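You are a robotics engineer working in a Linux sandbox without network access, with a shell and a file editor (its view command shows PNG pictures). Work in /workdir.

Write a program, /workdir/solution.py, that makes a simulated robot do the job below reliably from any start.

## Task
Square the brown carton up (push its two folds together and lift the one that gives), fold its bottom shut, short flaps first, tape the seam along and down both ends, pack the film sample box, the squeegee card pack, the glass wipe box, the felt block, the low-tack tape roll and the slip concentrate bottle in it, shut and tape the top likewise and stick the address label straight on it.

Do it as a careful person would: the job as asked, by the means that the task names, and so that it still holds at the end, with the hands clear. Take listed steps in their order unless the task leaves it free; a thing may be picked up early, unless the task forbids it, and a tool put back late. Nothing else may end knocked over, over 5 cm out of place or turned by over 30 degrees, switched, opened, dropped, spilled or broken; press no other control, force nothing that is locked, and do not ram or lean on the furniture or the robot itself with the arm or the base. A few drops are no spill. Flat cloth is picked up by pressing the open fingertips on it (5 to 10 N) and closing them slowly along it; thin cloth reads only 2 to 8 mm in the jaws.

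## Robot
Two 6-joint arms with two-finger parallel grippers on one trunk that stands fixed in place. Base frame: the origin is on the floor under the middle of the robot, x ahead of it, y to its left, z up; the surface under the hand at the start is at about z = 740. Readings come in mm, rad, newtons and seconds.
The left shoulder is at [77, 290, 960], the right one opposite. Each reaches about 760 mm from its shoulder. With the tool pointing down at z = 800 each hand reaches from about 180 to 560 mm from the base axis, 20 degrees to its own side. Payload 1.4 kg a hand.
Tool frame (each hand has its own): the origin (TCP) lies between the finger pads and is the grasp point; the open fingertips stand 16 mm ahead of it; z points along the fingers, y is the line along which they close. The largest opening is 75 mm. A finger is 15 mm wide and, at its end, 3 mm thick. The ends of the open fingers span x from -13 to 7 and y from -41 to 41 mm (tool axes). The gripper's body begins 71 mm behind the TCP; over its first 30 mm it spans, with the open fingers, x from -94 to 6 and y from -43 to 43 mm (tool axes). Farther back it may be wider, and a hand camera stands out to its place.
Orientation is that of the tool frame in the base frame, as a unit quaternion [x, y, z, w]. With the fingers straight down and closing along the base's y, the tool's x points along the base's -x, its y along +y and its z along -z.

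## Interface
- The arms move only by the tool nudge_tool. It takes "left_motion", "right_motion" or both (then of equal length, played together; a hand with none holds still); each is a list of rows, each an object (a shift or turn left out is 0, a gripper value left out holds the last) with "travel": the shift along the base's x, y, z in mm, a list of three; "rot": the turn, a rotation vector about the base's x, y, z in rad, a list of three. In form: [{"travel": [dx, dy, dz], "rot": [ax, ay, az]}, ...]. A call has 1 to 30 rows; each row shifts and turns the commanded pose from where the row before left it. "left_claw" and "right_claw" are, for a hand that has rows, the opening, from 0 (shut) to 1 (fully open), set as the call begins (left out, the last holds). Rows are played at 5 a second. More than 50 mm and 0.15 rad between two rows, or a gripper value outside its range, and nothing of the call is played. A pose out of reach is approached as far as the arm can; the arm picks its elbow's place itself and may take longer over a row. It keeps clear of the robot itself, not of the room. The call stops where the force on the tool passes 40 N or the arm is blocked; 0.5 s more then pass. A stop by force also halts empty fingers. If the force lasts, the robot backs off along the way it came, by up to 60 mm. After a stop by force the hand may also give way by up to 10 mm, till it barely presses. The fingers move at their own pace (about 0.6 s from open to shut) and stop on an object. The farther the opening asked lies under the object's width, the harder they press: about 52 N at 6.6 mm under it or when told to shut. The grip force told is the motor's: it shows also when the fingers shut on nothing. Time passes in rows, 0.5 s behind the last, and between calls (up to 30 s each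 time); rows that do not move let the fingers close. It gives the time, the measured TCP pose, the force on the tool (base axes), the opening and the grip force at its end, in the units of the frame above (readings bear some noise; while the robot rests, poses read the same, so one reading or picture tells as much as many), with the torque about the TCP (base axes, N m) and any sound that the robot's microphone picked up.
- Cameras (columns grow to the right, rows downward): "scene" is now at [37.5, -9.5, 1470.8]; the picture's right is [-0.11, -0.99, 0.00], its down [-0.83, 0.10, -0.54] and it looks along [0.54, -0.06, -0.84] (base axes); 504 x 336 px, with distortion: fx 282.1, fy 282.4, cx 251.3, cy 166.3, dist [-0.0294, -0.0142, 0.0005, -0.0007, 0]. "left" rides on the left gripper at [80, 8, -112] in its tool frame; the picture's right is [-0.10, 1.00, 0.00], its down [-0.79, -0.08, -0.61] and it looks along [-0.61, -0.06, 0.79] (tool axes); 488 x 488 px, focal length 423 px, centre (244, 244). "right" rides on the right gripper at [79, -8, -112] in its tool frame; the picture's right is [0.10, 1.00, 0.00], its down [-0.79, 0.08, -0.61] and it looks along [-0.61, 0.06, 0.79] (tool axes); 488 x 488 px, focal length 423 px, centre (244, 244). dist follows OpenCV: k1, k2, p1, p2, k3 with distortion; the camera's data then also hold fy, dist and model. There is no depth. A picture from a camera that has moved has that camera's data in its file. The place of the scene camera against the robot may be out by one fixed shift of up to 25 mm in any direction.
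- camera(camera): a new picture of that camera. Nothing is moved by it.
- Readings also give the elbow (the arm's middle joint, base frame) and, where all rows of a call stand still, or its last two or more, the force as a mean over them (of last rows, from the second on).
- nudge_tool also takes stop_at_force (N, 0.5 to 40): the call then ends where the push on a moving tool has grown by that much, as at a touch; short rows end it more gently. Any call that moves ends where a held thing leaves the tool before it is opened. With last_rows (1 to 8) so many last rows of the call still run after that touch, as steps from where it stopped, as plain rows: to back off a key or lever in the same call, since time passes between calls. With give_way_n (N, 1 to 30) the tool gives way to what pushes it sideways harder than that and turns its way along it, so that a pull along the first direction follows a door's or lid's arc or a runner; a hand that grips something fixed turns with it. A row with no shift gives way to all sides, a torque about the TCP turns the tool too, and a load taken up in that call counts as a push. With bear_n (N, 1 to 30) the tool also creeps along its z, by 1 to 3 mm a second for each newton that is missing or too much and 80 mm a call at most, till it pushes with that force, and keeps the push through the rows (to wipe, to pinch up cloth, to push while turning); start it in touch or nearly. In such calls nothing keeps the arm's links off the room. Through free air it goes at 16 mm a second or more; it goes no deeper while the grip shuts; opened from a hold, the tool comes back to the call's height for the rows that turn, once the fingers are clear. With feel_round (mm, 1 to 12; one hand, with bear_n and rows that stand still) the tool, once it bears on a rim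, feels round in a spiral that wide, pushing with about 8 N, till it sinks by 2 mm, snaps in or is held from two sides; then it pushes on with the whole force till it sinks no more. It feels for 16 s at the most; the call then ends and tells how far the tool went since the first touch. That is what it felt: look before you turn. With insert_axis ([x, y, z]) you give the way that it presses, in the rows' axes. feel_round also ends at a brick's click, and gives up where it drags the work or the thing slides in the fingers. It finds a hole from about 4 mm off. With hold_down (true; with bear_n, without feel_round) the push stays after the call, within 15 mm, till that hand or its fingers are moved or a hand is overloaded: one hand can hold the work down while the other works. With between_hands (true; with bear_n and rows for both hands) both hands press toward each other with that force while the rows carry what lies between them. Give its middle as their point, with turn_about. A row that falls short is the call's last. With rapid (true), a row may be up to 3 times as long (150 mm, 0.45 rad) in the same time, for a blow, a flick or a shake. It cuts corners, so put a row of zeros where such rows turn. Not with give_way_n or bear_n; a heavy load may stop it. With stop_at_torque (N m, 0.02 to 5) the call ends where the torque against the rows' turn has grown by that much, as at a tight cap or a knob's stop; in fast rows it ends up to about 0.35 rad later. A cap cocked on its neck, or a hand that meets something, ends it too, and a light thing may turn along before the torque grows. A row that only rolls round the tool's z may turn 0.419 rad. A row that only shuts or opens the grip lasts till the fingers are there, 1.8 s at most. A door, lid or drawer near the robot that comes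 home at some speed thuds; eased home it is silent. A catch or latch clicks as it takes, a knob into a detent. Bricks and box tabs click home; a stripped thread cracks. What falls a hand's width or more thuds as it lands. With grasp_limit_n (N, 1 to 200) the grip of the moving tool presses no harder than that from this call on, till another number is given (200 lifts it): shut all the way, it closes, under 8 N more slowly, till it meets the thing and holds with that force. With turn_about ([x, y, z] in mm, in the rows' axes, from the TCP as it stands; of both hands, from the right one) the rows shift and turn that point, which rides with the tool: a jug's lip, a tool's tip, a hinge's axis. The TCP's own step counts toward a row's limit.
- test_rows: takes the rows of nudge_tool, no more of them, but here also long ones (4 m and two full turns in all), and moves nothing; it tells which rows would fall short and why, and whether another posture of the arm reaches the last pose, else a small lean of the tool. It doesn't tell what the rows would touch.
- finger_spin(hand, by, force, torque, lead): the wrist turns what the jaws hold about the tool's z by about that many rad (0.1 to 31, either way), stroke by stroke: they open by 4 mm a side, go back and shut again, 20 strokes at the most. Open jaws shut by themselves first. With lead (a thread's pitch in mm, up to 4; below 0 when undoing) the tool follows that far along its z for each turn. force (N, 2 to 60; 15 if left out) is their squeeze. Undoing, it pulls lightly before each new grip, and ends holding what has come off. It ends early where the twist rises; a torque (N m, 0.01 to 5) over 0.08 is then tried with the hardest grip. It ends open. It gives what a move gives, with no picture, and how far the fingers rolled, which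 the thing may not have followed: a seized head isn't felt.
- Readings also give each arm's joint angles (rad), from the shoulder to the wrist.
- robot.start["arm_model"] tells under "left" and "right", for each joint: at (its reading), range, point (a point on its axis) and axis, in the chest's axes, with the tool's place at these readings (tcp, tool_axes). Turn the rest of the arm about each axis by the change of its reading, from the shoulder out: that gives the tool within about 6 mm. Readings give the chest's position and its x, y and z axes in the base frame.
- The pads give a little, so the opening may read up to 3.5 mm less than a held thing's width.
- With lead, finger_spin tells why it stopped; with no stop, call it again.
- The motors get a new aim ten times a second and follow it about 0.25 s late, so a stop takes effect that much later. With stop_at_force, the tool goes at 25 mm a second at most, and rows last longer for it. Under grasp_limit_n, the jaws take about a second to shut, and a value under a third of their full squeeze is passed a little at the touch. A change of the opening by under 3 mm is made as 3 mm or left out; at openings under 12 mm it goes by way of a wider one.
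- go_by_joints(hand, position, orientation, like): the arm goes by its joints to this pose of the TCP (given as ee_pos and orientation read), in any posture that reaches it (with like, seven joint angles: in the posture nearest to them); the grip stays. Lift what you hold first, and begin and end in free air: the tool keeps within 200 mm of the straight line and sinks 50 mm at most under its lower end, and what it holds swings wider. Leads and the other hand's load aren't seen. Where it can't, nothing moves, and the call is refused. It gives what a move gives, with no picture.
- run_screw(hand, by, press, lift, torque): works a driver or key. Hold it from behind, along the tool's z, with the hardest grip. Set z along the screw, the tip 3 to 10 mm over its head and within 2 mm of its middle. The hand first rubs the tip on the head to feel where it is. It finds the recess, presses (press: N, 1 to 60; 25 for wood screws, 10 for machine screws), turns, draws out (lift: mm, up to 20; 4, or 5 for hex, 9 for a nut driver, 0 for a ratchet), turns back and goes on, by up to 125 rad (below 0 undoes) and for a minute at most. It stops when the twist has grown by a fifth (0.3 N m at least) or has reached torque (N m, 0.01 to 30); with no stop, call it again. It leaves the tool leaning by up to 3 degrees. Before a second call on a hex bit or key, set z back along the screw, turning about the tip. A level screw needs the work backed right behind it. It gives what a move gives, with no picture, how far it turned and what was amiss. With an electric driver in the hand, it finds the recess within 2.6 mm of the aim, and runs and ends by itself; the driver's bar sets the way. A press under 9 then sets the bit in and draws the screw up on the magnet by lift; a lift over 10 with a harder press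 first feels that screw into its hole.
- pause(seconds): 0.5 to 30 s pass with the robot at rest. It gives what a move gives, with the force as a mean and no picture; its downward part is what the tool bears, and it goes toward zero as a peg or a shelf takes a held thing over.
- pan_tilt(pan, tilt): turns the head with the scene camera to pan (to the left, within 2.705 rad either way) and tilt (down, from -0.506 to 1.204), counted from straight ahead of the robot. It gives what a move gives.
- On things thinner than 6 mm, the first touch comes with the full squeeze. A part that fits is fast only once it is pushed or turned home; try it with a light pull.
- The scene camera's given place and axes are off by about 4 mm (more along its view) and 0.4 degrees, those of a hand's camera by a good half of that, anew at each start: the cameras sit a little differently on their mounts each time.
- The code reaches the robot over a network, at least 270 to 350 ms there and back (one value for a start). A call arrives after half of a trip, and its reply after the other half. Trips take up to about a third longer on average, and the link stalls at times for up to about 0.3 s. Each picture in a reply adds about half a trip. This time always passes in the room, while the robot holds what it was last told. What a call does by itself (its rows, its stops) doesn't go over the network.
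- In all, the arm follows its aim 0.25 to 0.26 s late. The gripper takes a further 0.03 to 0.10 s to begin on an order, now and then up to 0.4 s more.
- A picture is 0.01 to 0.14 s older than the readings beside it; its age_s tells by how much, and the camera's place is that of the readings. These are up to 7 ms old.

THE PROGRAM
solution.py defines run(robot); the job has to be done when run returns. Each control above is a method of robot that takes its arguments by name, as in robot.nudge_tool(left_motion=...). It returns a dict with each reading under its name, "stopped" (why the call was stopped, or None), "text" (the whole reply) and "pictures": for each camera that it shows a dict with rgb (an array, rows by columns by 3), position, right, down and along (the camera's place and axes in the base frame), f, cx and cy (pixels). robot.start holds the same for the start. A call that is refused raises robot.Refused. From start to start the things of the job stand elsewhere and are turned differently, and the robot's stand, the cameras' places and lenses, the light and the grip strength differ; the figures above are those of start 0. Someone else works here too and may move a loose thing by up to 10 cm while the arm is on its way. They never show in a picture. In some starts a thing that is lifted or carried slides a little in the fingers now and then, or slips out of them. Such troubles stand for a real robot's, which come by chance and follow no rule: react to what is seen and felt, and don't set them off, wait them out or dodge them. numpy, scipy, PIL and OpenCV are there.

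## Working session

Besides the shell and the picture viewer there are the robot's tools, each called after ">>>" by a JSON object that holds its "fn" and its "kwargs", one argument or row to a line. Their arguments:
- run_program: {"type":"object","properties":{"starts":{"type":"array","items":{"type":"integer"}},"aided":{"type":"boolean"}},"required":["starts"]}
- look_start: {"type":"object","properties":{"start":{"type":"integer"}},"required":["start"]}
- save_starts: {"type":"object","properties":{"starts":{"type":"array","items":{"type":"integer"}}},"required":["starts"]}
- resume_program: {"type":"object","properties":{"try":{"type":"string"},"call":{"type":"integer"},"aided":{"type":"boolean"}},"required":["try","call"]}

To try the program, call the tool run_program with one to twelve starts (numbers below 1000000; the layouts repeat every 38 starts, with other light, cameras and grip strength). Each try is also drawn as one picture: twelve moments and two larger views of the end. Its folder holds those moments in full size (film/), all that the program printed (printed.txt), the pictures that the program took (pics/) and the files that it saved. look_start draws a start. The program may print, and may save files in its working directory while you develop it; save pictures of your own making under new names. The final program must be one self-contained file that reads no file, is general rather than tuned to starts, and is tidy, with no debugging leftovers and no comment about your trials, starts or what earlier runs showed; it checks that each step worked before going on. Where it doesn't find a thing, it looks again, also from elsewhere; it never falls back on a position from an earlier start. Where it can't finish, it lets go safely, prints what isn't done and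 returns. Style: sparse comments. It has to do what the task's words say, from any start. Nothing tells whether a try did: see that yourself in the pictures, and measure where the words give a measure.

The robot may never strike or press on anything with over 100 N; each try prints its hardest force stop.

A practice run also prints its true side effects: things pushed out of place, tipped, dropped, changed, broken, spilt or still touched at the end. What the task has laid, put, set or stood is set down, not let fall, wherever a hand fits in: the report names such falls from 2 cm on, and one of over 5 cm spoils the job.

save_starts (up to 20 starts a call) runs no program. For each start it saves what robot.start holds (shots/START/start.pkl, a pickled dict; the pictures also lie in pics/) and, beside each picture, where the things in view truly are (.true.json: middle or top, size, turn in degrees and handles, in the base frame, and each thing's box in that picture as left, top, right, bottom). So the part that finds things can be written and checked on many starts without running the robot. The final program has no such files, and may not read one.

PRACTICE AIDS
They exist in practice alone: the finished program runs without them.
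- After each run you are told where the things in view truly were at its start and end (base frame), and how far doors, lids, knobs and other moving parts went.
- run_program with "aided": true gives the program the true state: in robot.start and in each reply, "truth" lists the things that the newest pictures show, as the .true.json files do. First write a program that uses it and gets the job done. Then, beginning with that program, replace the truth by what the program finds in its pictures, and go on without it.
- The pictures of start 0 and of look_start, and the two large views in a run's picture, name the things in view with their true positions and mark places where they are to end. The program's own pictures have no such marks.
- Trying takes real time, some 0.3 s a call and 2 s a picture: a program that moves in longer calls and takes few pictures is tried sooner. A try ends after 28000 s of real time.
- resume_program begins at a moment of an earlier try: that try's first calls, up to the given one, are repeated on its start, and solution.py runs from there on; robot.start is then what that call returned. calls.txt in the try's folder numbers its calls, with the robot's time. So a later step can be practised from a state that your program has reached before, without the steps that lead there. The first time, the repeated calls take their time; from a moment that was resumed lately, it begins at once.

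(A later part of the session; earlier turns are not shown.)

```bash
cd /workdir; sed -n 125,180p runs/069_start38/log.txt | cut -c1-220; ls runs/069_start38 | tr '\n' ' ' | cut -c1-1500
```

```text
CK shut bottom 528s call +255 cpu 48
   confirm v57 0.85 0.96 [ 485. -544.  769.]
   gun gripped w21.8 537s nobox  | l e-2,-1,-1 F0,0,-1 r e-1,-1,-2 F0,-1,-1 
   choose turn the tape gun [17.5, 35, -80, 0]
   confirm v58 0.84 0.94 [ 414. -558.  769.]
   gun gripped w21.8 566s nobox  | l e-2,-1,-1 F0,0,-1 r e-2,1,-3 F-1,0,0 
CK gun bottom 568s call +279 cpu 49
survey v59 584s 0.90 0.99 60 at 442,-76,866 y-44 sh90 | err [2 0 0] r[0 0 0] sh1 Fb90/90 Bb90/90 Lb90/90 Rb90/?
CK held 584s call +288 cpu 50
  roll (-125.5, -58.0) [-124.    0.  -58.] F [-0. -1. -2.] box 437,-72,866 yaw-44
  roll (-125.5, -58.0) [-123.   -1.  -57.] F [-5. -2. -2.] box 437,-72,866 yaw-44
   >> [593.8] heard: rip
  roll (-125.5, -25) [-123.    1.  -25.] F [-6. -1. -3.] box 437,-72,866 yaw-44
   >> [596.7] heard: rip
  roll (-125.5, -9) [-123.    2.   -8.] F [-5. -1. -2.] box 437,-72,866 yaw-44
  roll (-125.5, -9) [-123.    3.  -10.] F [-0. -0. -2.] box 437,-72,866 yaw-44
  roll (-106, 14) [-105.    1.   15.] F [-0. -1. -2.] box 437,-72,866 yaw-44
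   >> [604.5] heard: rip
  roll (-106, 12) [-108.   -1.   14.] F [-1. -1.  5.] box 437,-72,866 yaw-44
   >> [609.6] heard: rip
  roll (-50, 12) [-117.    7.  -22.] F [-8.  0.  0.] box 437,-72,866 yaw-44
  roll (8, 12) [-92.  24. -23.] F [-13.  -3.  -1.] box 432,-72,866 yaw-46
   >> [615.6] heard: snap
  roll (60, 12) [ 62.  50. -58.] F [-1. -1. -1.] box 327,79,866 yaw-63 
  roll (104, 12) [102.  26. -36.] F [-1.  0.  2.] box 303,124,867 yaw-60
survey v60 634s 0.05 0.76 -6 at 386,-27,866 y-48 sh85 | err [  79 -149   -1] r[ 1  3 12] sh-2 Fb90/89 Bb90/89 Lb90/89 Rb90/?
   choose hold the carton [22.7, 60, 120, 55, 120]
CK side 642s call +316 cpu 51
  roll (104, 12) [103.   1.   9.] F [ 0. -0.  1.] box 304,125,866 yaw-60
  roll (127.5, -10) [127.   1. -12.] F [1. 2. 3.] box 293,139,866 yaw-59
  roll (125.5, -10) [83.  7. -8.] F [1. 0. 2.] box 297,138,866 yaw-59
  roll (125.5, -58.0) [ 71.  15. -58.] F [-0. -1.  1.] box 297,138,866 yaw-59
CK down 657s call +324 cpu 52
  roll (128.7, -58.0) [ 98.   2. -59.] F [1. 1. 2.] box 297,138,866 yaw-59
  roll (131.5, -58.0) [100.   3. -62.] F [1. 2. 3.] box 297,138,866 yaw-59
  roll (134.3, -58.0) [102.   2. -61.] F [1. 1. 2.] box 297,138,866 yaw-59
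  roll (137.1, -58.0) [104.   3. -60.] F [0. 1. 2.] box 297,138,866 yaw-59
  roll (150.5, -58.0) [152.  -1. -55.] F [-0.  1.  2.] box 287,161,867 yaw-57
survey v61 703s 0.12 0.24 -77 at 314,-48,866 y-67 sh92 | err [  23 -234   -2] r[  2   7 -11] sh5 Fb-12/89 Bb29/89 Lb-6/89 Rb29/95
survey v62 703s 0.21 0.70 -50 at 273,47,866 y-90 sh90 | err [ -19 -137   -2] r[  3   6 -34] sh3 Fb-5/89 Bb32/89 Lb95/89 Rb15/95
survey v64 703s 0.07 0.50 -91 at 315,29,866 y-25 sh96 | err [  24 -156   -2] r[-1  7 31] sh9 Fb-7/89 Bb18/89 Lb-8/89 Rb35/95
survey v64 703s 0.22 0.86 -2 at 287,186,866 y-13 sh105 | err [-4  1 -2] r[-1  7 43] sh18 Fb91/89 Bb85/89 Lb85/89 Rb68/95
survey v64 703s 0.38 0.93 10 at 303,153,818 y2 sh94 | err [ 12 -32 -49] r[ 81 -37  51] sh7 Fb90/89 Bb90/89 Lb90/89 Rb90/95
survey v64 703s 0.33 0.88 -12 at 283,142,866 y29 sh95 | err [ -8 -43  -2] r[-4  6 86] sh8 Fb92/89 Bb89/89 Lb69/89 Rb33/95
survey v64 703s 0.46 0.92 10 at 317,127,818 y30 sh94 | err [ 26 -57 -49] r[ 92 -17  73] sh7 Fb90/89 Bb90/89 Lb90/89 Rb90/95
survey v64 703s 0.39 0.96 7 at 269,172,866 y-88 sh105 | err [-22 -12  -2] r[  3   6 -32] sh18 Fb36/89 Bb89/89 Lb96/89 Rb94/95
survey v64 703s 0.31 0.91 29 at 240,161,820 y-73 sh97 | err [-51 -24 -47] r[ 39 -76 -10] sh10 Fb90/89 Bb90/89 Lb90/89 Rb90/95
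survey v64 703s 0.62 0.93 60 at 291,184,866 y-53 sh85 | err [ 0  0 -2] r[1 7 3] sh-2 Fb25/89 Bb90/89 Lb89/89 Rb8/95
survey v64 703s 0.41 0.94 32 at 271,172,818 y-55 sh90 | err [-20 -12 -49] r[ 50 -69   4] sh3 Fb90/89 Bb90/89 Lb90/89 Rb90/95
survey v64 703s 0.62 0.94 63 at 291,184,866 y-53 sh85 | err [ 0  0 -2] r[1 7 3] sh-2 Fb24/89 Bb90/89 Lb89/89 Rb9/95
survey v64 703s 0.41 0.94 32 at 271,172,818 y-55 sh90 | err [-20 -12 -49] r[ 50 -69   4] sh3 Fb90/89 Bb90/89 Lb90/89 Rb90/95
fold and tape the bottom: the tape does not hold the bottom shut
CK trouble 703s call +350 cpu 63
survey v66 719s 0.62 0.93 56 at 291,184,866 y-53 sh85 | err [ 0  0 -2] r[1 7 3] sh-2 Fb24/89 Bb90/89 Lb89/89 Rb9/95
   poster [738.43, -125.89, 0.01, 0.52, 422.86, 303.47]
   stock v66 glass 0.88 MISSING 
calls.txt ck_101.5_-0.840_203.9_look-round.pkl ck_101.5_-0.840_203.9_plan-the-work.pkl ck_253.8_0.047_203.6_make-room.pkl ck_318.7_0.140_437.8_square-the-carton-up.pkl ck_344.5_0.599_203.5_stand-it-bottom-up.pkl ck_350.9_-0.812_203.3_shut-bottom.pkl ck_377.9_-0.815_204.3_shut-bottom.pkl ck_417.5_-0.817_205.3_shut-bottom.pkl ck_449.1_-0.817_203.2_shut-bottom.pkl ck_528.0_-0.815_204.7_shut-bottom.pkl ck_567.5_-0.820_370.1_gun-bottom.pkl ck_584.4_0.754_621.6_held.pkl ck_642.2_0.368_305.2_side.pkl ck_656.9_0.368_295.5_down.pkl ck_703.4_-0.815_206.5_trouble.pkl ck_718.8_-0.817_206.5_shut-bottom.pkl ck_725.9_-0.817_206.4_trouble.pkl ck_729.5_-0.817_206.4_shut-bottom.pkl ck_736.3_-0.817_206.3_trouble.pkl ck_739.8_-0.817_206.2_shut-bottom.pkl ck_746.4_-0.817_206.1_trouble.pkl film film.png log.txt pics printed.txt solution.py v001.pkl v002.pkl v003.pkl v004.pkl v005.pkl v006.pkl v007.pkl v008.pkl v009.pkl v010.pkl v011.pkl v012.pkl v013.pkl v014.pkl v015.pkl v016.pkl v017.pkl v018.pkl v019.pkl v020.pkl v021.pkl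 v022.pkl v023.pkl v024.pkl v025.pkl v026.pkl v027.pkl v028.pkl v029.pkl v030.pkl v031.pkl v032.pkl v033.pkl v034.pkl v035.pkl v036.pkl v037.pkl v038.pkl v039.pkl v040.pkl v041.pkl v042.pkl v043.pkl v044.pkl v045.pkl v046.pkl v047.pkl v048.pkl v049.pkl v050.pkl v051.pkl v052.pkl v053.pkl v054.pkl v055.pkl v056.pkl v057.pkl v058.pkl v059.pkl v060.pkl v061.pkl v062.pkl v063.pkl v064.pkl v065.pkl v066.pkl v067.pkl v068.pkl v069.pkl v070.pkl v071.pkl v072.pkl v073.pkl 
```

```bash
cd /workdir; W=190 tools/lg 69_40 "CK stand it" | head -150
```

```text
CK stand it bottom up 462s call +220
survey v55 468s 0.90 0.98 94 at 417,-63,866 y-42 sh80 | err [ 4 -5 0] r[0 0 2] sh-7
CK shut bottom 468s call +222
 choose fold a short bottom flap [-2.8, 'right', 0, 200, 30]
survey v56 474s 0.94 0.98 84 at 417,-64,866 y-42 sh81
 press 480s box 418,-63,866 yaw-41 sh81 Bb-3 Rb12 | l e-2,-4,-2 F0,0,-2 r e6,-3,3 F4,-1,7 
 press 481s box 418,-63,866 yaw-41 sh81 Bb-3 Rb36 | l e-2,-4,-2 F0,0,-2 r e3,0,1 F2,1,7 
 press 483s box 418,-63,866 yaw-41 sh81 Bb-9 Rb56 | l e-2,-4,-2 F0,0,-2 r e1,0,0 F2,1,7 
 press 485s box 423,-61,866 yaw-45 sh88 Bb-6 Rb95 | l e-2,-4,-2 F0,0,-2 r e-1,-3,-8 F2,0,6 
survey v57 495s 0.91 0.98 97 at 426,-68,866 y-44 sh87 Bb-5/? Rb52/53
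CK shut bottom 495s call +234
 choose set the right bottom flap [1.8, 'right', -20]
survey v58 501s 0.95 0.97 93 at 426,-68,866 y-45 sh87 Bb-5/-6 Rb52/53
 level 506s box 426,-65,866 yaw-45 sh87 Bb-6 Rb111 | l e-2,-4,-2 F0,0,-2 r e-5,-2,-15 F1,1,3 
 deep 508s box 426,-65,866 yaw-45 sh88 Bb-6 Rb130 | l e-2,-4,-2 F0,0,-2 r e-7,-4,-3 F-2,0,7 
 >> [510.0] stopped in row 4 (right hand): the held thing left the tool; the commanded pose is now the measured one
 squeezed 511s box 421,-67,872 yaw-43 z-0.02,0.04,-1.00 sh92 Bb-6 Fb2 Rb159 | l e-2,-4,-2 F0,0,-2 r e-8,-7,-2 F-1,-1,5 
survey v59 535s 0.92 0.98 100 at 427,-74,866 y-42 sh89 Bb-6/? Rb95/?
CK shut bottom 535s call +247
 choose fold a short bottom flap [8.8, 'right', 0, 160, -30]
survey v60 541s 0.94 0.98 60 at 427,-75,866 y-42 sh89 Bb-6/-6 Rb95/96
 press 546s box 430,-76,866 yaw-43 sh88 Bb-6 Lb13 Rb96 | l e-2,-4,-2 F0,0,-2 r e-4,1,1 F-2,1,5 
 press 548s box 430,-75,866 yaw-43 sh88 Bb-6 Lb34 Rb96 | l e-2,-4,-2 F0,0,-2 r e-3,-1,2 F0,0,6 
 press 550s box 431,-75,866 yaw-43 sh88 Bb-6 Lb62 Rb96 | l e-2,-4,-2 F0,0,-2 r e0,-4,-7 F0,-1,4 
 press 552s box 431,-75,866 yaw-43 sh88 Bb-6 Lb95 Rb103 | l e-2,-4,-2 F0,0,-2 r e-1,-3,-8 F0,0,4 
survey v61 565s 0.89 0.98 110 at 428,-74,866 y-43 sh86 Bb-6/? Lb54/? Rb94/?
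CK shut bottom 565s call +259
 choose fold the long bottom flaps [7.7, -45, -20, 90, 32, -20, 55, -90]
survey v62 573s 0.81 0.96 61 at 430,-74,866 y-42 sh85 Bb-6/-6 Lb54/55 Rb94/96
 pinned 582s box 430,-71,866 yaw-43 sh88 Bb-6 Lb99 Rb96 | l e-3,1,-6 F3,-4,0 
 press 585s box 432,-69,866 yaw-43 sh88 Bb-6 Fb16 Lb99 Rb96 Bt3 | l e0,4,-6 F4,-3,0 r e-1,0,-1 F-5,-2,10 
 press 587s box 432,-69,866 yaw-43 sh88 Bb-6 Fb37 Lb99 Rb96 Bt3 | l e0,4,-6 F4,-3,0 r e0,1,-1 F1,0,9 
 press 588s box 429,-72,866 yaw-43 sh88 Bb-6 Fb60 Lb100 Rb96 | l e-2,2,-6 F3,-4,0 r e0,0,-6 F4,1,6 
 press 591s box 427,-74,866 yaw-44 sh89 Bb-6 Fb91 Lb109 Rb100 | l e-2,6,-12 F5,-4,-2 r e-2,-6,-10 F1,0,7 
survey v63 593s 0.75 0.97 42 at 428,-75,866 y-42 sh84 | err [1 0 0] r[0 0 2] sh-4 Fb90/90 Bb-6/-6 Lb90/90 Rb94/96
 choose fold the long bottom flaps [-0.7, -45, 160, 90, 85, 0, 45, 90]
 pinned 609s box 428,-73,866 yaw-44 sh89 Bb-6 Fb90 Lb90 Rb96 | l e-5,2,2 F-2,2,7 r e-2,-5,-9 F0,-1,8 
survey v64 612s 0.70 0.95 48 at 422,-85,866 y-46 sh85 | err [0 1 0] r[0 0 2] sh-4 Fb90/90 Bb-6/-6 Lb90/90 Rb94/96
 choose fold the long bottom flaps [0.4, -45, 160, 90]
 press 619s box 423,-84,866 yaw-48 sh90 Bb13 Fb90 Lb90 Rb96 Ft2 | l e-4,-2,2 F-1,-1,6 r e0,3,-2 F2,2,8 
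 press 621s box 423,-84,866 yaw-48 sh90 Bb33 Fb90 Lb90 Rb96 Ft3 | l e-4,-2,2 F-1,-1,6 r e0,5,-2 F1,1,7 
 press 623s box 424,-84,866 yaw-48 sh90 Bb72 Fb90 Lb90 Rb96 Ft2 | l e-4,-1,2 F-1,-1,6 r e-8,-3,-24 F1,1,5 
 press 625s box 424,-84,866 yaw-48 sh90 Bb86 Fb90 Lb90 Rb96 Ft2 | l e-3,-1,2 F-1,-1,6 r e-1,5,-1 F2,2,7 
survey v65 651s 0.85 0.96 96 at 427,-83,866 y-48 sh88 Fb48/52 Bb49/? Lb-11/? Rb94/96
CK shut bottom 651s call +293
 choose move the carton [31.6]
survey v66 661s 0.85 0.96 91 at 427,-83,866 y-47 sh89 Fb48/52 Bb49/50 Lb-11/87 Rb94/96
 clasped 670s box 428,-80,866 yaw-48 sh90 Bb50 Fb52 Lb87 Rb96 | l e0,-1,4 F-1,0,-3 r e1,0,0 F6,-4,-1 
 tips 671s box 427,-71,868 yaw-46 sh90 Bb49 Fb51 Lb87 Rb96 | l e0,0,7 F-4,3,-1 r e1,-1,2 F5,-5,0 
 tips 672s box 425,-62,867 yaw-43 sh90 Bb49 Fb51 Lb87 Rb96 | l e1,0,5 F-5,4,0 r e1,-1,1 F6,-5,0 
survey v67 676s 0.80 0.95 82 at 424,-66,866 y-42 sh89 Fb48/51 Bb49/49 Lb-11/87 Rb94/96
survey v67 676s 0.79 0.95 82 at 424,-66,866 y-42 sh89 Fb48/51 Bb49/49 Lb-11/87 Rb94/96
survey v67 676s 0.80 0.95 82 at 424,-66,866 y-42 sh89 Fb48/51 Bb49/49 Lb-11/87 Rb94/96
 confirm v68 0.81 0.97 [ 483. -441. 769.]
 gun gripped w21.9 692s box 425,-62,866 yaw-42 sh90 Bb49 Fb51 Lb87 | 
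 choose turn the tape gun [18.9, 35, -50, -30]
 confirm v69 0.87 0.91 [ 437. -484. 769.]
 gun gripped w21.9 717s box 425,-62,866 yaw-42 sh90 Bb49 Fb51 Lb87 | 
CK gun bottom 719s call +328
fold and tape the bottom: no free way for the left and right arm
CK trouble 719s call +328
survey v71 741s 0.86 0.95 94 at 424,-66,866 y-42 sh89 Fb48/51 Bb49/? Lb-11/? Rb94/?
 poster [733.76, -21.87, 0.0, 0.52, 423.03, 303.68]
 stock v71 glass 1.80 [411 463] err [-2. -0.] 2
 stock v71 low-t 1.73 [321 356] err [-2. -1.] 0
 stock v71 squee 1.87 [382 261] err [-1. -1.] 0
 stock v71 film 1.76 [677 261] err [-1. -1.] 1
 stock v71 felt 1.59 [469 362] err [-2. 1.] 2
 stock v71 slip 1.57 [308 461] err [-1. 1.] 0
survey v72 741s 0.91 0.96 113 at 424,-65,866 y-42 sh89 Fb48/51 Bb48/? Lb89/? Rb94/?
CK shut bottom 741s call +338
 confirm v73 0.87 0.91 [ 439. -485. 769.]
 gun gripped w21.9 756s box 426,-64,866 yaw-42 sh88 | r e-2,1,-4 F0,0,-2 
CK gun bottom 758s call +345
 >> [760.8] stopped in row 5 (right hand): the held thing left the tool; the commanded pose is now the measured one
fold and tape the bottom: a thing slipped out of the right hand
CK trouble 761s call +346
survey v75 770s 0.91 0.96 114 at 424,-65,866 y-42 sh89 Fb48/51 Bb48/? Lb89/? Rb94/?
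 poster [733.75, -21.85, 0.0, 0.51, 422.99, 303.68]
 stock v75 glass 1.79 [411 463] err [-2. -0.] 2
 stock v75 low-t 1.72 [321 356] err [-2. -1.] 0
 stock v75 squee 1.87 [382 261] err [-1. -1.] 0
 stock v75 film 1.76 [677 261] err [-1. -1.] 0
 stock v75 felt 1.59 [469 362] err [-2. 1.] 2
 stock v75 slip 1.56 [308 461] err [-0. 1.] 0
survey v76 770s 0.91 0.96 113 at 424,-65,866 y-42 sh89 Fb48/51 Bb48/? Lb89/? Rb94/?
CK shut bottom 770s call +353
 confirm v77 0.87 0.90 [ 471. -500. 769.]
 gun gripped w21.9 786s box 426,-64,866 yaw-42 sh88 | r e-3,0,-2 F0,0,-1 
CK gun bottom 788s call +362
survey v78 806s 0.90 0.98 55 at 419,-65,866 y-42 sh89 Fb90/90 Bb90/90 Lb90/90 Rb90/96
CK held 806s call +371
 roll (-125.5, -58.0) [-128. -1. -58.] F [-1. -0. 0.] box 422,-61,866 yaw-42
 roll (-125.5, -58.0) [-127. 2. -59.] F [-6. -0. -1.] box 422,-61,866 yaw-42
 >> [816.7] heard: rip
 roll (-125.5, -25) [-128. -1. -26.] F [-6. -1. -1.] box 422,-61,866 yaw-42
 >> [819.6] heard: rip
 roll (-125.5, -9) [-128. -0. -9.] F [-5. -0. -1.] box 422,-61,866 yaw-42
 roll (-125.5, -9) [-127. -2. -11.] F [-0. -0. -0.] box 422,-61,866 yaw-42
 roll (-106, 14) [-109. -1. 15.] F [-0. 0. 0.] box 422,-61,866 yaw-42
 >> [828.6] heard: rip
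 roll (-106, 12) [-108. -1. 15.] F [-0. 0. 6.] box 422,-61,866 yaw-42
 >> [833.2] heard: rip
 >> [834.5] heard: rip
 roll (-50, 12) [-52. -2. 17.] F [-1. -0. 7.] box 422,-61,866 yaw-42
 >> [837.6] heard: rip
 >> [838.9] heard: rip
 roll (8, 12) [ 3. -1. 19.] F [-1. 1. 10.] box 422,-61,866 yaw-43
 >> [850.7] heard: rip, rip
 >> [852.0] heard: rip
 roll (60, 12) [60. 0. 18.] F [-1. 1. 8.] box 422,-61,866 yaw-43
 >> [856.4] heard: rip
 >> [857.7] heard: rip
 roll (104, 12) [105. -0. 17.] F [-1. -1. 5.] box 422,-61,866 yaw-42
survey v79 858s 0.89 0.99 18 at 420,-65,866 y-41 sh89 Fb90/90 Bb90/90 Lb90/90 Rb90/?
 choose hold the carton [23.9, 0, 120, 55, 120]
CK side 867s call +402
 roll (104, 12) [106. -1. 15.] F [-1. -0. 1.] box 422,-62,866 yaw-42
 roll (127.5, -10) [126. -0. -8.] F [-1. -0. -1.] box 422,-62,866 yaw-42
 >> [876.3] heard: rip
 roll (125.5, -10) [125. -1. -8.] F [ 4. -0. -0.] box 422,-62,866 yaw-42
 >> [879.2] heard: rip
 roll (125.5, -58.0) [122. 1. -59.] F [ 5. -1. -0.] box 422,-62,866 yaw-42
CK down 880s call +409
 >> [882.4] heard: snap
 roll (128.7, -58.0) [125. -3. -53.] F [ 2. -1. 1.] box 422,-62,866 yaw-42
 roll (150.5, -58.0) [150. 1. -58.] F [-0. -0. -0.] box 422,-62,866 yaw-42
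survey v80 924s 0.91 0.98 91 at 421,-66,866 y-42 sh90 Fb85/90 Bb84/? Lb89/? Rb38/?
CK fold and tape the bottom 924s call +426
 choose lay the carton down [24.9]
survey v81 932s 0.94 0.99 84 at 422,-66,866 y-41 sh90
 clasped 942s box 421,-61,866 yaw-42 sh90 Bb90 Fb90 Lb90 | l e-2,3,-3 F-9,8,0 r e2,2,1 F9,-7,-1 
 tips 944s box 433,-60,885 yaw-47 z-0.21,-0.16,-0.96 sh90 Bb90 Fb90 Lb89 | l e-3,2,-3 F-7,8,-1 r e-1,0,-5 F7,-8,0 
 tips 946s box 442,-61,888 yaw-53 z-0.47,-0.35,-0.81 sh90 Bb90 Fb90 Lb89 | l e-4,1,-5 F-7,8,-1 r e0,0,-3 F6,-9,0 
 tips 948s box 422,-49,818 yaw-41 z-0.66,-0.75,-0.00 sh90 Bb90 Fb90 Lb89 | l e22,-22,41 F0,0,0 r e-28,30,9 F0,-1,0 
survey v82 953s 0.93 0.99 80 at 420,-52,818 y-41 sh90
survey v82 953s 0.53 0.96 26 at 388,-72,866 y-42 sh90 | err [-32 -20 48] r[ 67 -60 -1] sh1
survey v82 953s 0.93 0.99 78 at 419,-52,820 y-41 sh90
 choose stand the carton up [9.2, 'left', 15, 45, 40]
survey v83 967s 0.95 0.99 65 at 420,-52,818 y-41 sh90
 pinched w2.8 972s box 419,-48,820 yaw-40 z-0.65,-0.76,0.04 sh90 Bb90 Fb90 Ft-9 | 
 path 977s box 373,27,819 yaw-37 z-0.03,-0.03,1.00 sh90 Bb90 Fb90 | 
 down 979s box 381,40,794 yaw-37 sh90 Bb90 Fb90 | l e-4,-4,4 F-2,0,2 
 open 980s box 381,39,792 yaw-37 sh90 Bb90 Fb90 | l e-4,-1,-3 F0,-1,0 
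survey v84 983s 0.86 0.99 107 at 378,37,794 y-36 sh90
survey v84 983s 0.24 0.71 -27 at 367,5,818 y-33 sh90 | err [-12 -32 26] r[ 74 -52 3] sh1
CK turn it over 983s call +449
 confirm v85 0.89 0.96 [413. 465. 754.]
 gripped w46.7 996s box 381,40,792 yaw-37 sh90 Fb90 Lb89 | l e-3,0,-2 F1,1,-2 
survey v86 998s 0.88 0.99 107 at 379,37,794 y-36 sh90
```

```bash
cd /workdir; W=190 tools/lg 69_40 "CK turn it" | head -70; cat src/sight.py
```

```text
CK turn it over 983s call +449
 confirm v85 0.89 0.96 [413. 465. 754.]
 gripped w46.7 996s box 381,40,792 yaw-37 sh90 Fb90 Lb89 | l e-3,0,-2 F1,1,-2 
survey v86 998s 0.88 0.99 107 at 379,37,794 y-36 sh90
 carried v87 w 46.7
survey v88 1003s 0.84 0.99 77 at 378,37,794 y-36 sh90
 in 1016s box 381,39,792 yaw-37 sh90 Bb90 Fb90 Lb89 Rb93 | 
survey v89 1022s 0.84 0.91 73 at 379,37,794 y-36 sh90
CK glass wipe box 1022s call +469
 confirm v90 0.87 0.74 [326. 357. 750.]
 gripped w49.9 1037s box 381,39,792 yaw-37 sh90 Bb90 Fb90 Lb89 | 
survey v91 1039s 0.88 0.92 94 at 379,37,794 y-36 sh90
 carried v92 w 49.9
survey v93 1044s 0.83 0.91 72 at 379,37,794 y-36 sh90
 in 1055s box 381,39,792 yaw-37 sh90 Bb90 Fb90 Lb89 Rb89 | l e1,-1,4 F0,1,1 
survey v94 1061s 0.84 0.89 81 at 377,34,794 y-36 sh90
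CK low-tack tape roll 1061s call +489
 confirm v95 0.96 0.99 [385. 262. 749.]
 gripped w52.9 1075s box 380,36,792 yaw-36 sh90 Bb90 Fb90 Lb89 Rb89 | r e-3,0,-2 F0,0,-2 
survey v96 1077s 0.89 0.91 103 at 377,34,794 y-36 sh90
 carried v97 w 52.9
survey v98 1082s 0.83 0.91 63 at 377,34,794 y-36 sh90
 in 1094s box 380,36,792 yaw-36 sh90 Bb90 Fb90 Lb89 Rb89 | r e-3,0,-2 F0,0,-2 
survey v99 1100s 0.83 0.82 76 at 377,35,794 y-36 sh90
CK squeegee card pack 1100s call +510
 choose put the film sample box down [16.6]
 confirm v100 0.85 0.97 [676. 261. 758.]
 gripped w35.6 1116s box 380,36,792 yaw-36 sh90 Fb90 Lb89 Rb89 | l e-1,-1,-6 F1,0,-1 r e-3,0,-2 F0,0,-1 
 confirm v101 0.97 0.98 [361. 305. 758.]
 gripped w35.6 1137s box 380,36,792 yaw-36 sh90 Bb90 Fb90 Lb89 Rb89 | r e-3,0,-2 F0,0,-1 
survey v102 1138s 0.89 0.85 106 at 377,35,794 y-36 sh90
 carried v103 w 35.6
survey v104 1144s 0.83 0.87 60 at 377,34,794 y-36 sh90
 in 1158s box 380,36,792 yaw-36 sh90 Bb90 Fb90 Lb89 Rb89 | r e-3,0,-2 F0,0,-1 
survey v105 1164s 0.83 0.77 80 at 376,34,794 y-36 sh90
CK film sample box 1164s call +547
 confirm v106 0.73 0.92 [472. 360. 752.]
 gripped w35.6 1182s box 379,36,792 yaw-36 sh90 Fb90 Lb89 Rb89 | l e-2,-1,-3 F0,0,-1 r e-3,0,-2 F0,0,-1 
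survey v107 1183s 0.89 0.80 103 at 376,34,794 y-36 sh90
 carried v108 w 35.6
survey v109 1188s 0.82 0.79 65 at 376,34,794 y-36 sh90
survey v111 1194s 0.89 0.80 103 at 376,34,794 y-36 sh90
survey v112 1194s 0.89 0.80 102 at 376,34,794 y-36 sh90
 poster [733.61, -21.8, 0.0, 0.52, 422.98, 303.75]
 stock v112 slip 1.50 [308 461] err [-0. 1.] 0
felt block: the carton has been moved
CK trouble 1194s call +567
survey v114 1212s 0.89 0.80 103 at 376,34,794 y-36 sh90
survey v115 1212s 0.89 0.80 103 at 376,34,794 y-36 sh90
survey v117 1212s 0.89 0.80 103 at 376,34,794 y-36 sh90
survey v117 1212s 0.27 0.74 24 at 295,49,794 y1 sh90 | err [-83 16 1] r[ 0 0 37] sh1
survey v117 1212s 0.25 0.72 -20 at 294,19,818 y0 sh90 | err [-84 -14 26] r[-87 28 29] sh1
survey v117 1212s 0.20 0.70 3 at 302,55,794 y31 sh90 | err [-76 22 1] r[ 0 0 68] sh1
survey v117 1212s 0.19 0.61 -29 at 410,51,818 y40 sh90 | err [33 18 26] r[-95 -4 59] sh1
survey v117 1212s 0.34 0.67 7 at 376,33,794 y-103 sh90 | err [-2 -1 1] r[ 0 0 -67] sh1
survey v117 1212s 0.47 0.67 17 at 318,49,818 y-126 sh90 | err [-59 16 26] r[-15 96 -70] sh1
survey v117 1212s 0.89 0.80 103 at 376,34,794 y-36 sh90
survey v117 1212s 0.50 0.74 35 at 378,8,818 y-36 sh90 | err [ 0 -26 26] r[-72 53 0] sh1
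survey v117 1212s 0.89 0.80 103 at 376,34,794 y-36 sh90
survey v117 1212s 0.53 0.77 23 at 373,1,818 y-30 sh90 | err [ -5 -32 26] r[-75 49 4] sh1
felt block: lost sight of the carton
CK trouble 1212s call +579
survey v119 1225s 0.89 0.80 103 at 376,34,794 y-36 sh90
survey v120 1225s 0.89 0.80 103 at 376,34,794 y-36 sh90
 poster [733.61, -21.78, 0.0, 0.52, 422.93, 303.74]
 stock v120 felt 1.56 [468 359] err [-1. 1.] 0
 stock v120 slip 1.48 [308 461] err [-0. 1.] 0
 confirm v121 0.71 0.92 [470. 361. 752.]
 gripped w35.6 1240s box 379,36,792 yaw-36 sh90 Fb90 Lb89 Rb89 | l e-4,2,-3 F0,0,-2 r e-3,0,-1 F0,0,-1 
survey v122 1241s 0.89 0.80 103 at 376,34,794 y-36 sh90


# ---------------------------------------------------------------- looking

def camera_mount(h):
    s = SIGN[h]
    x, z = unit((-0.10 * s, 1, 0)), unit((-0.61, -0.06 * s, 0.79))
    x = unit(x - z * (x @ z))
    return pose((80, 8 * s, -112), np.column_stack([x, np.cross(z, x), z]))


def peering(h, target, R, distance):
    """The tool pose with axes R from which the hand's camera sees a target above the fingers."""
    mount = camera_mount(h)
    return pointed(target, R, mount[:3, 3] + distance * unit(mount[:3, :3] @ (0, -0.2, 1)))


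def finger_clouds(opening):
    side = [(6, 18, 4), (-7, 18, 4), (10, -8, 8), (11, -40, 26), (-50, -44, 22), (11, -66, 38), (-94, -66, 38)]
    fingers = [[(x, s * (opening / 2 + k * thick - 1), z) for x, z, thick in side for k in (0, 1)] for s in (1, -1)]
    return fingers + [list(itertools.product((-94, 9), (-70, 70), (-65, -72)))]


def scene_pose(given, error):
    return shifted(given @ pose(R=small(error)[:3, :3]), error[:3])


SCENE_SPREAD = np.r_[13, 12, 9, np.radians([0.25] * 3)]
JITTER = np.r_[0.3, 0.3, 0.3, np.radians([0.1] * 3)]


class Sighting:
    """How the flat carton lay before a camera, and how well that is known."""

    def __init__(self, view, B, reach):
        own = brown(view)
        start = search(view, own, lambda x: flat_carton(lying(*x).pose), [place_of(B) + (0, 0, a) for a in (0, -0.07, 0.07)], reach)[0]
        B = lying(*start).pose
        x, share, spread = fit(view, own, lambda x: flat_carton(B @ small(x)), np.zeros(6), (20, 20, 20, 0.08, 0.08, 0.08), (12, 6, 3, 1.5, 1.0))
        self.relative = inv(view.pose) @ B @ small(x)
        self.good = share > 0.7 and cover(view, own, flat_carton(B @ small(x)))[1] > 0.9
        carried = slopes(lambda d: twist(inv(self.relative) @ small(d) @ self.relative), np.zeros(6), 1e-3 * JITTER)[1] * JITTER
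        self.weight = np.linalg.inv(np.linalg.cholesky(6 * spread + carried @ carried.T))
        self.camera = None
        self.share = share #DEV

    def miss(self, camera, B):
        return self.weight @ twist(inv(self.relative) @ inv(camera) @ B)


class Looking:
    def look(self, name, skip=()):
        """A new view, from where its camera truly is and with the robot's own parts left out."""
        b = self.bot
        reply = b.robot.camera(camera=name)
        b.last = {**b.last, **reply}
        view = View(reply['pictures'][name])
        view.given = view.pose
        if name in SIDES:
            view.pose = b.at(name) @ inv(b.reading(name)) @ view.given @ small(b.arm[name].skew[16:])
            view.open *= 1 - view.paint([apply(b.at(name), cloud) for cloud in finger_clouds(b.width(name))], 7)
        else:
            view.pose = scene_pose(view.given, self.scene_error)
        for h in SIDES:
            if h != name:
                centres, radii = b.arm[h].balls(b.posture(h, b.at(h)), skip=skip)
                view.hide_balls(centres[0], radii + 12)
        self.saw(name, view) #DEV
        return view

    def sight_flat(self, name, reach):
        b, view = self.bot, self.look(name)
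        seen = Sighting(view, self.box.pose, reach)
        if name in SIDES:
            reading, way = b.reading(name), b.arm[name].way
            seen.camera = lambda skew: b.arm[name].true(reading, skew, way) @ inv(reading) @ view.given @ small(skew[16:])
        else:
            seen.camera = lambda error: scene_pose(view.given, error)
        return seen

    def adjust(self, sightings):
        """Find the errors of the arms and cameras, and the carton's places, that explain all the sightings."""
        b, n = self.bot, len(SKEW_SPREAD)
        parts = {'left': slice(0, n), 'right': slice(n, 2 * n), 'scene': slice(2 * n, 2 * n + 6)}
        places = 1 + max(k for k, _, _ in sightings)
        x = np.r_[b.arm['left'].skew, b.arm['right'].skew, self.scene_error, np.ravel(self.places)]
        spread = np.r_[SKEW_SPREAD, SKEW_SPREAD, SCENE_SPREAD, (200, 200, 2) * places]
        prior = np.r_[SKEW_USUAL, SKEW_USUAL, np.zeros(6), x[2 * n + 6:]]
        for _ in range(3):
            normal, pull = np.diag(spread ** -2), (prior - x) / spread ** 2
            for k, name, seen in sightings:
                own = np.r_[np.arange(len(x))[parts[name]], 2 * n + 6 + 3 * k + np.arange(3)]
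                miss, J = slopes(lambda y: seen.miss(seen.camera(y[:-3]), lying(*y[-3:]).pose), x[own], 1e-4 * spread[own])
                trust = 1 / (1 + miss @ miss / 40) if sum(other == name for _, other, _ in sightings) > 4 else 1
                normal[np.ix_(own, own)] += trust * J.T @ J
                pull[own] -= trust * J.T @ miss
                seen.left = norm(miss) #DEV
            x = x + np.linalg.solve(normal, pull)
        for h in SIDES:
            arm = b.arm[h]
            q = arm.joints(arm.aim)[0]
            arm.skew = x[parts[h]]
            arm.aim = arm.reached(q)
        self.scene_error, self.places = x[parts['scene']], list(x[2 * n + 6:].reshape(-1, 3))
        self.box = lying(*self.places[-1])
        self.cov = np.linalg.inv(normal) #DEV

    def varied_poses(self, h, target, count):
        """Poses that show a target to the hand's camera, with the joints set as differently as may be."""
        b, rng = self.bot, np.random.default_rng(0)
        poses = [peering(h, target, R, rng.uniform(340, 440)) for R in Rotation.random(2500, rng).as_matrix()
                 if R[2, 2] < 0.1 and (R @ camera_mount(h)[:3, :3] @ (0, -0.2, 1))[2] < -0.62]
        poses = [T for T in poses if solve_arm(h, T)[1] > 0.2 and b.merit(h, [T], 40) > 33]
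        Q = np.array([b.posture(h, T) for T in poses]) * (2, 1.5, 1.5, 1, 1, 0.7)
        chosen = [int(np.argmin(np.linalg.norm(Q - Q.mean(0), axis=1)))]
        while len(chosen) < min(count, len(Q)):
            chosen.append(int(np.argmax(np.linalg.norm(Q[:, None] - Q[chosen], axis=2).min(1))))
        here = b.posture(h) * (2, 1.5, 1.5, 1, 1, 0.7)
        while chosen:
            k = min(chosen, key=lambda k: norm(Q[k] - here))
            chosen.remove(k)
            here = Q[k]
            yield poses[k]

    def find_flat(self):
        view = self.look('scene')
        place = spot_flat(view, over_table(view, self.bounds))
        if place is None:
            raise Trouble('the flat carton is not to be seen')
        self.box = lying(*place)
        self.bot.solids['carton'] = self.box.solids()

    def calibrate(self):
        """Learn how the arms and cameras differ from their readings by viewing the flat carton from many postures."""
        b = self.bot
        self.places = [place_of(self.box.pose)]
        sightings = [(0, 'scene', self.sight_flat('scene', 10))]
        for h in SIDES * 3:
            if sum(name == h for _, name, _ in sightings) >= 7:
                continue
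            kept = len(sightings)
            for T in self.varied_poses(h, self.box.pose[:3, 3], 10):
                with contextlib.suppress(Trouble):
                    b.travel(**{h: T})
                    seen = self.sight_flat(h, 70)
                    if seen.good:
                        sightings.append((len(self.places) - 1, h, seen))
                        if len(sightings) - kept in (1, 3):
                            self.adjust(sightings)
            b.travel(**{h: self.aside(h)})
            self.find_flat()
            first = next(seen for k, name, seen in sightings if name == 'scene' and k == len(self.places) - 1)
            again = self.sight_flat('scene', 10)
            if abs(twist(inv(first.relative) @ again.relative)[[0, 2, 4]] * (1, 1, 150)).max() > 2.0:
                del sightings[kept:]
                self.places.append(place_of(self.box.pose))
                sightings.append((len(self.places) - 1, 'scene', again))
            self.adjust(sightings)
        if min(sum(name == h for _, name, _ in sightings) for h in SIDES) < 5:
            raise Trouble('the hand cameras do not see the carton')
        self.adjust(sightings)
        self.calibrated(sightings) #DEV

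    def match(self, view, box, flaps, reach):
        """Fit a guess at the carton to a view: how well it is borne out, whether that is enough, and the carton."""
        own, R = brown(view), box.pose[:3, :3]
        k = int(np.argmax(abs(R[2])))
        R = Rotation.from_rotvec(np.cross(R[:, k] * np.sign(R[2, k]), EZ)).as_matrix() @ R
        upper = [(wall, end) for wall in RIM for end in END if END[end] * R[2, 2] > 0.5 and end not in self.taped]

        def model(x):
            return box.moved(pose((x[0], x[1], 0), rot(EZ, x[2]) @ R), x[3], zip(upper, x[4:])).settled()

        def shape(x):
            return model(x).prisms()
        guess = np.r_[box.pose[:2, 3], 0, box.shear, [box.flaps[key] for key in upper]]
        spread = np.r_[reach, reach, 0.005 * reach, 1e-3 if self.taped or box.shear < rad(5) else 0.06, [0.05] * len(upper)]
        starts = [guess + np.r_[0, 0, turn, 0, [0] * len(upper)] for turn in (0, -0.1, 0.1, -0.2, 0.2, -0.35, 0.35)[:3 if reach < 50 else 7]]
        fits = [fit(view, own, shape, guess, spread, (3.0, 1.5), start) for start in [guess] + search(view, own, shape, starts, 1.5 * reach)[:2]]
        x = max((f[0] for f in fits), key=lambda x: support(view, own, shape(x)))
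        x[4:] = guess[4:]
        if flaps and upper:
            x[4:] = list(read_flaps(view, own, model(x), upper).values())
        x, share, _ = fit(view, own, shape, np.r_[guess[:3], x[3:]], spread, (2.0, 1.2), x)
        covered, borne = cover(view, own, shape(x))[1], support(view, own, shape(x))
        x[4:] = x[4:] if flaps else guess[4:]
        self.surveyed(view, model(x), share, covered, borne) #DEV
        return borne, share > 0.55 and covered > (0.65 if 'top' in self.taped else 0.8), model(x)

    def survey(self, flaps=False, reach=20.0, guesses=None, view=None):
        """Find the carton anew near where it should be, on request with its upper flaps' angles. False if it isn't there."""
        view = view or self.look('scene')
        if 'gun' in self.bot.solids:
            view.open *= 1 - view.paint(corners_of(gun_shape(self.gun)), 2)
        _, found, box = max((self.match(view, box, flaps, reach) for box in guesses or [self.box]), key=lambda m: m[0])
        if found:
            self.box.__dict__.update(box.__dict__)
        self.mind_carton()
        return found

    def vantage(self, h, points, skip=(), distance=340.0):
        """A view of some points from above, taken with a hand's camera past the other arm and the carton."""
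        b, target = self.bot, np.mean(points, 0)
        centres, radii = b.arm[OTHER[h]].balls(b.posture(OTHER[h]), skip=skip)

        def options():
            for k, R in enumerate(Rotation.random(4000, np.random.default_rng(0)).as_matrix()):
                T = peering(h, target, R, distance)
                eye = apply(T, camera_mount(h)[:3, 3])
                steep = (eye - target)[2] / distance
                if steep > 0.55 and solve_arm(h, T)[1] > 0.15:
                    rays = np.linspace(points, [eye] * len(points), 20)[3:].reshape(-1, 3)
                    sight = min((np.linalg.norm(rays[:, None] - centres, axis=-1) - radii).min(), distances(rays, b.solids['carton']).min())
                    room = b.merit(h, [T], 45) - 25
                    yield min(room, sight, 15) + 15 * steep if room > 0 else -100, k, T
        b.travel(**{h: self.choose(options(), 'look from close by', -30)[-1]})
        return self.look(h, skip)

    def mind_carton(self):
        """Have the arms keep off the carton, and on their ways also off all the room that its loose flaps may take."""
        box, end = self.box, self.upper_end()
        self.bot.solids['carton'] = box.solids()
        corner = vec(LENGTH / 2, WIDTH / 2, 0)
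        self.bot.shroud = [block(box.pose, -corner, corner + END[end] * (RIM['front'] + FLAP) * EZ)] if end and end not in self.taped else []

    def inspect(self):
        """With the arms out of the way, find the carton and how its upper flaps stand."""
        self.retire()
        self.resurvey([self.box], True)

    def resurvey(self, guesses, flaps=False):
        """Find the carton after a step that may have left it in one of several ways, the likeliest first."""
        self.box.__dict__.update(guesses[0].__dict__)
        if not self.survey(flaps, 30, guesses):
            self.retire()
            if not self.survey(flaps, 100, guesses) and not self.survey(flaps, 60, self.attitudes()):
                raise Trouble('lost sight of the carton')

    def attitudes(self):
        """Guesses at how an opened carton may rest where the most brown is, with its top as nearly as before as may be."""
        box, view = self.box, self.look('scene')
        solid = cv2.morphologyEx(brown(view) * over_table(view, self.bounds, TABLE + 60), cv2.MORPH_OPEN, np.ones((7, 7)))
        guesses = [box]
        for blob in blobs(solid, 1500)[:1]:
            for yaw, tip in itertools.product(np.radians(range(0, 180, 36)), (np.eye(3), LYING)):
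                ways = [rot(EZ, yaw + half) @ tip @ rot(EY, over) for half in (0, math.pi) for over in (0, math.pi)]
                R = max(ways, key=lambda R: np.trace(R.T @ box.pose[:3, :3]) + 2 * R[:, 2] @ box.pose[:3, 2])
                guesses.append(box.moved(pose(view.on_level(blob, TABLE + 90).mean(0), R)).settled())
        return guesses

    def confirm(self, h, shape, colours, x, spread):
        """Refine a thing's place with a hand's camera. If it isn't there, take stock anew and give None."""
        view = self.look(h)
        own, blur = colours(view), max(1.0, zoom(view, np.concatenate(corners_of(shape(x))).mean(0)))
        fits = [fit(view, own, shape, start, spread, (5 * blur, 2.5 * blur, blur)) for start in [x] + search(view, own, shape, [x], 50)]
        x, share, _ = max(fits, key=lambda f: f[1] + cover(view, own, shape(f[0]))[1])
        self.confirmed(view, shape(x), share, cover(view, own, shape(x))[1]) #DEV
        if share > 0.55 and cover(view, own, shape(x))[1] > 0.7:
            return x
        self.take_stock()
        return None

    def take_stock(self):
        """With the arms out of the way, find everything that lies on the table."""
        b = self.bot
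        self.retire()
        view = self.look('scene')
        if self.box.shear < 2 * FLAT_SHEAR:
            self.find_flat()
        else:
            self.resurvey([self.box])
        self.bounds = table_bounds(view) if self.box.shear < 2 * FLAT_SHEAR else self.bounds
        b.solids['poster'] = spot_poster(view, self.bounds) or b.solids['poster']
        view.open *= 1 - view.paint(corners_of(self.box.prisms() + [cuboid(*solid) for solid in b.solids['poster']]), 1)
        if 'address label' not in self.done and not len(b.arm['right'].holds):
            L = spot_label(view, over_table(view, self.bounds, LABEL_LEVEL), LABEL_LEVEL)
            if L is not None:
                self.label_lies(L)
        if not b.arm['right'].taken:
            G = spot_gun(view, over_table(view, self.bounds, GUN_LEVEL))
            if G is not None:
                self.gun_lies(G)
                view.open *= 1 - view.paint([cuboid(*solid).corners() for solid in b.solids['gun']], 1)
        for good in self.goods:
            if good.name not in self.done and (good.name in b.solids or not b.arm['left'].taken):
                P = spot_good(view, good, over_table(view, self.bounds, TABLE + good.size[2] / 2))
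                self.stocked(good, P, view) #DEV
                if P is not None:
                    self.place_good(good, P)
```

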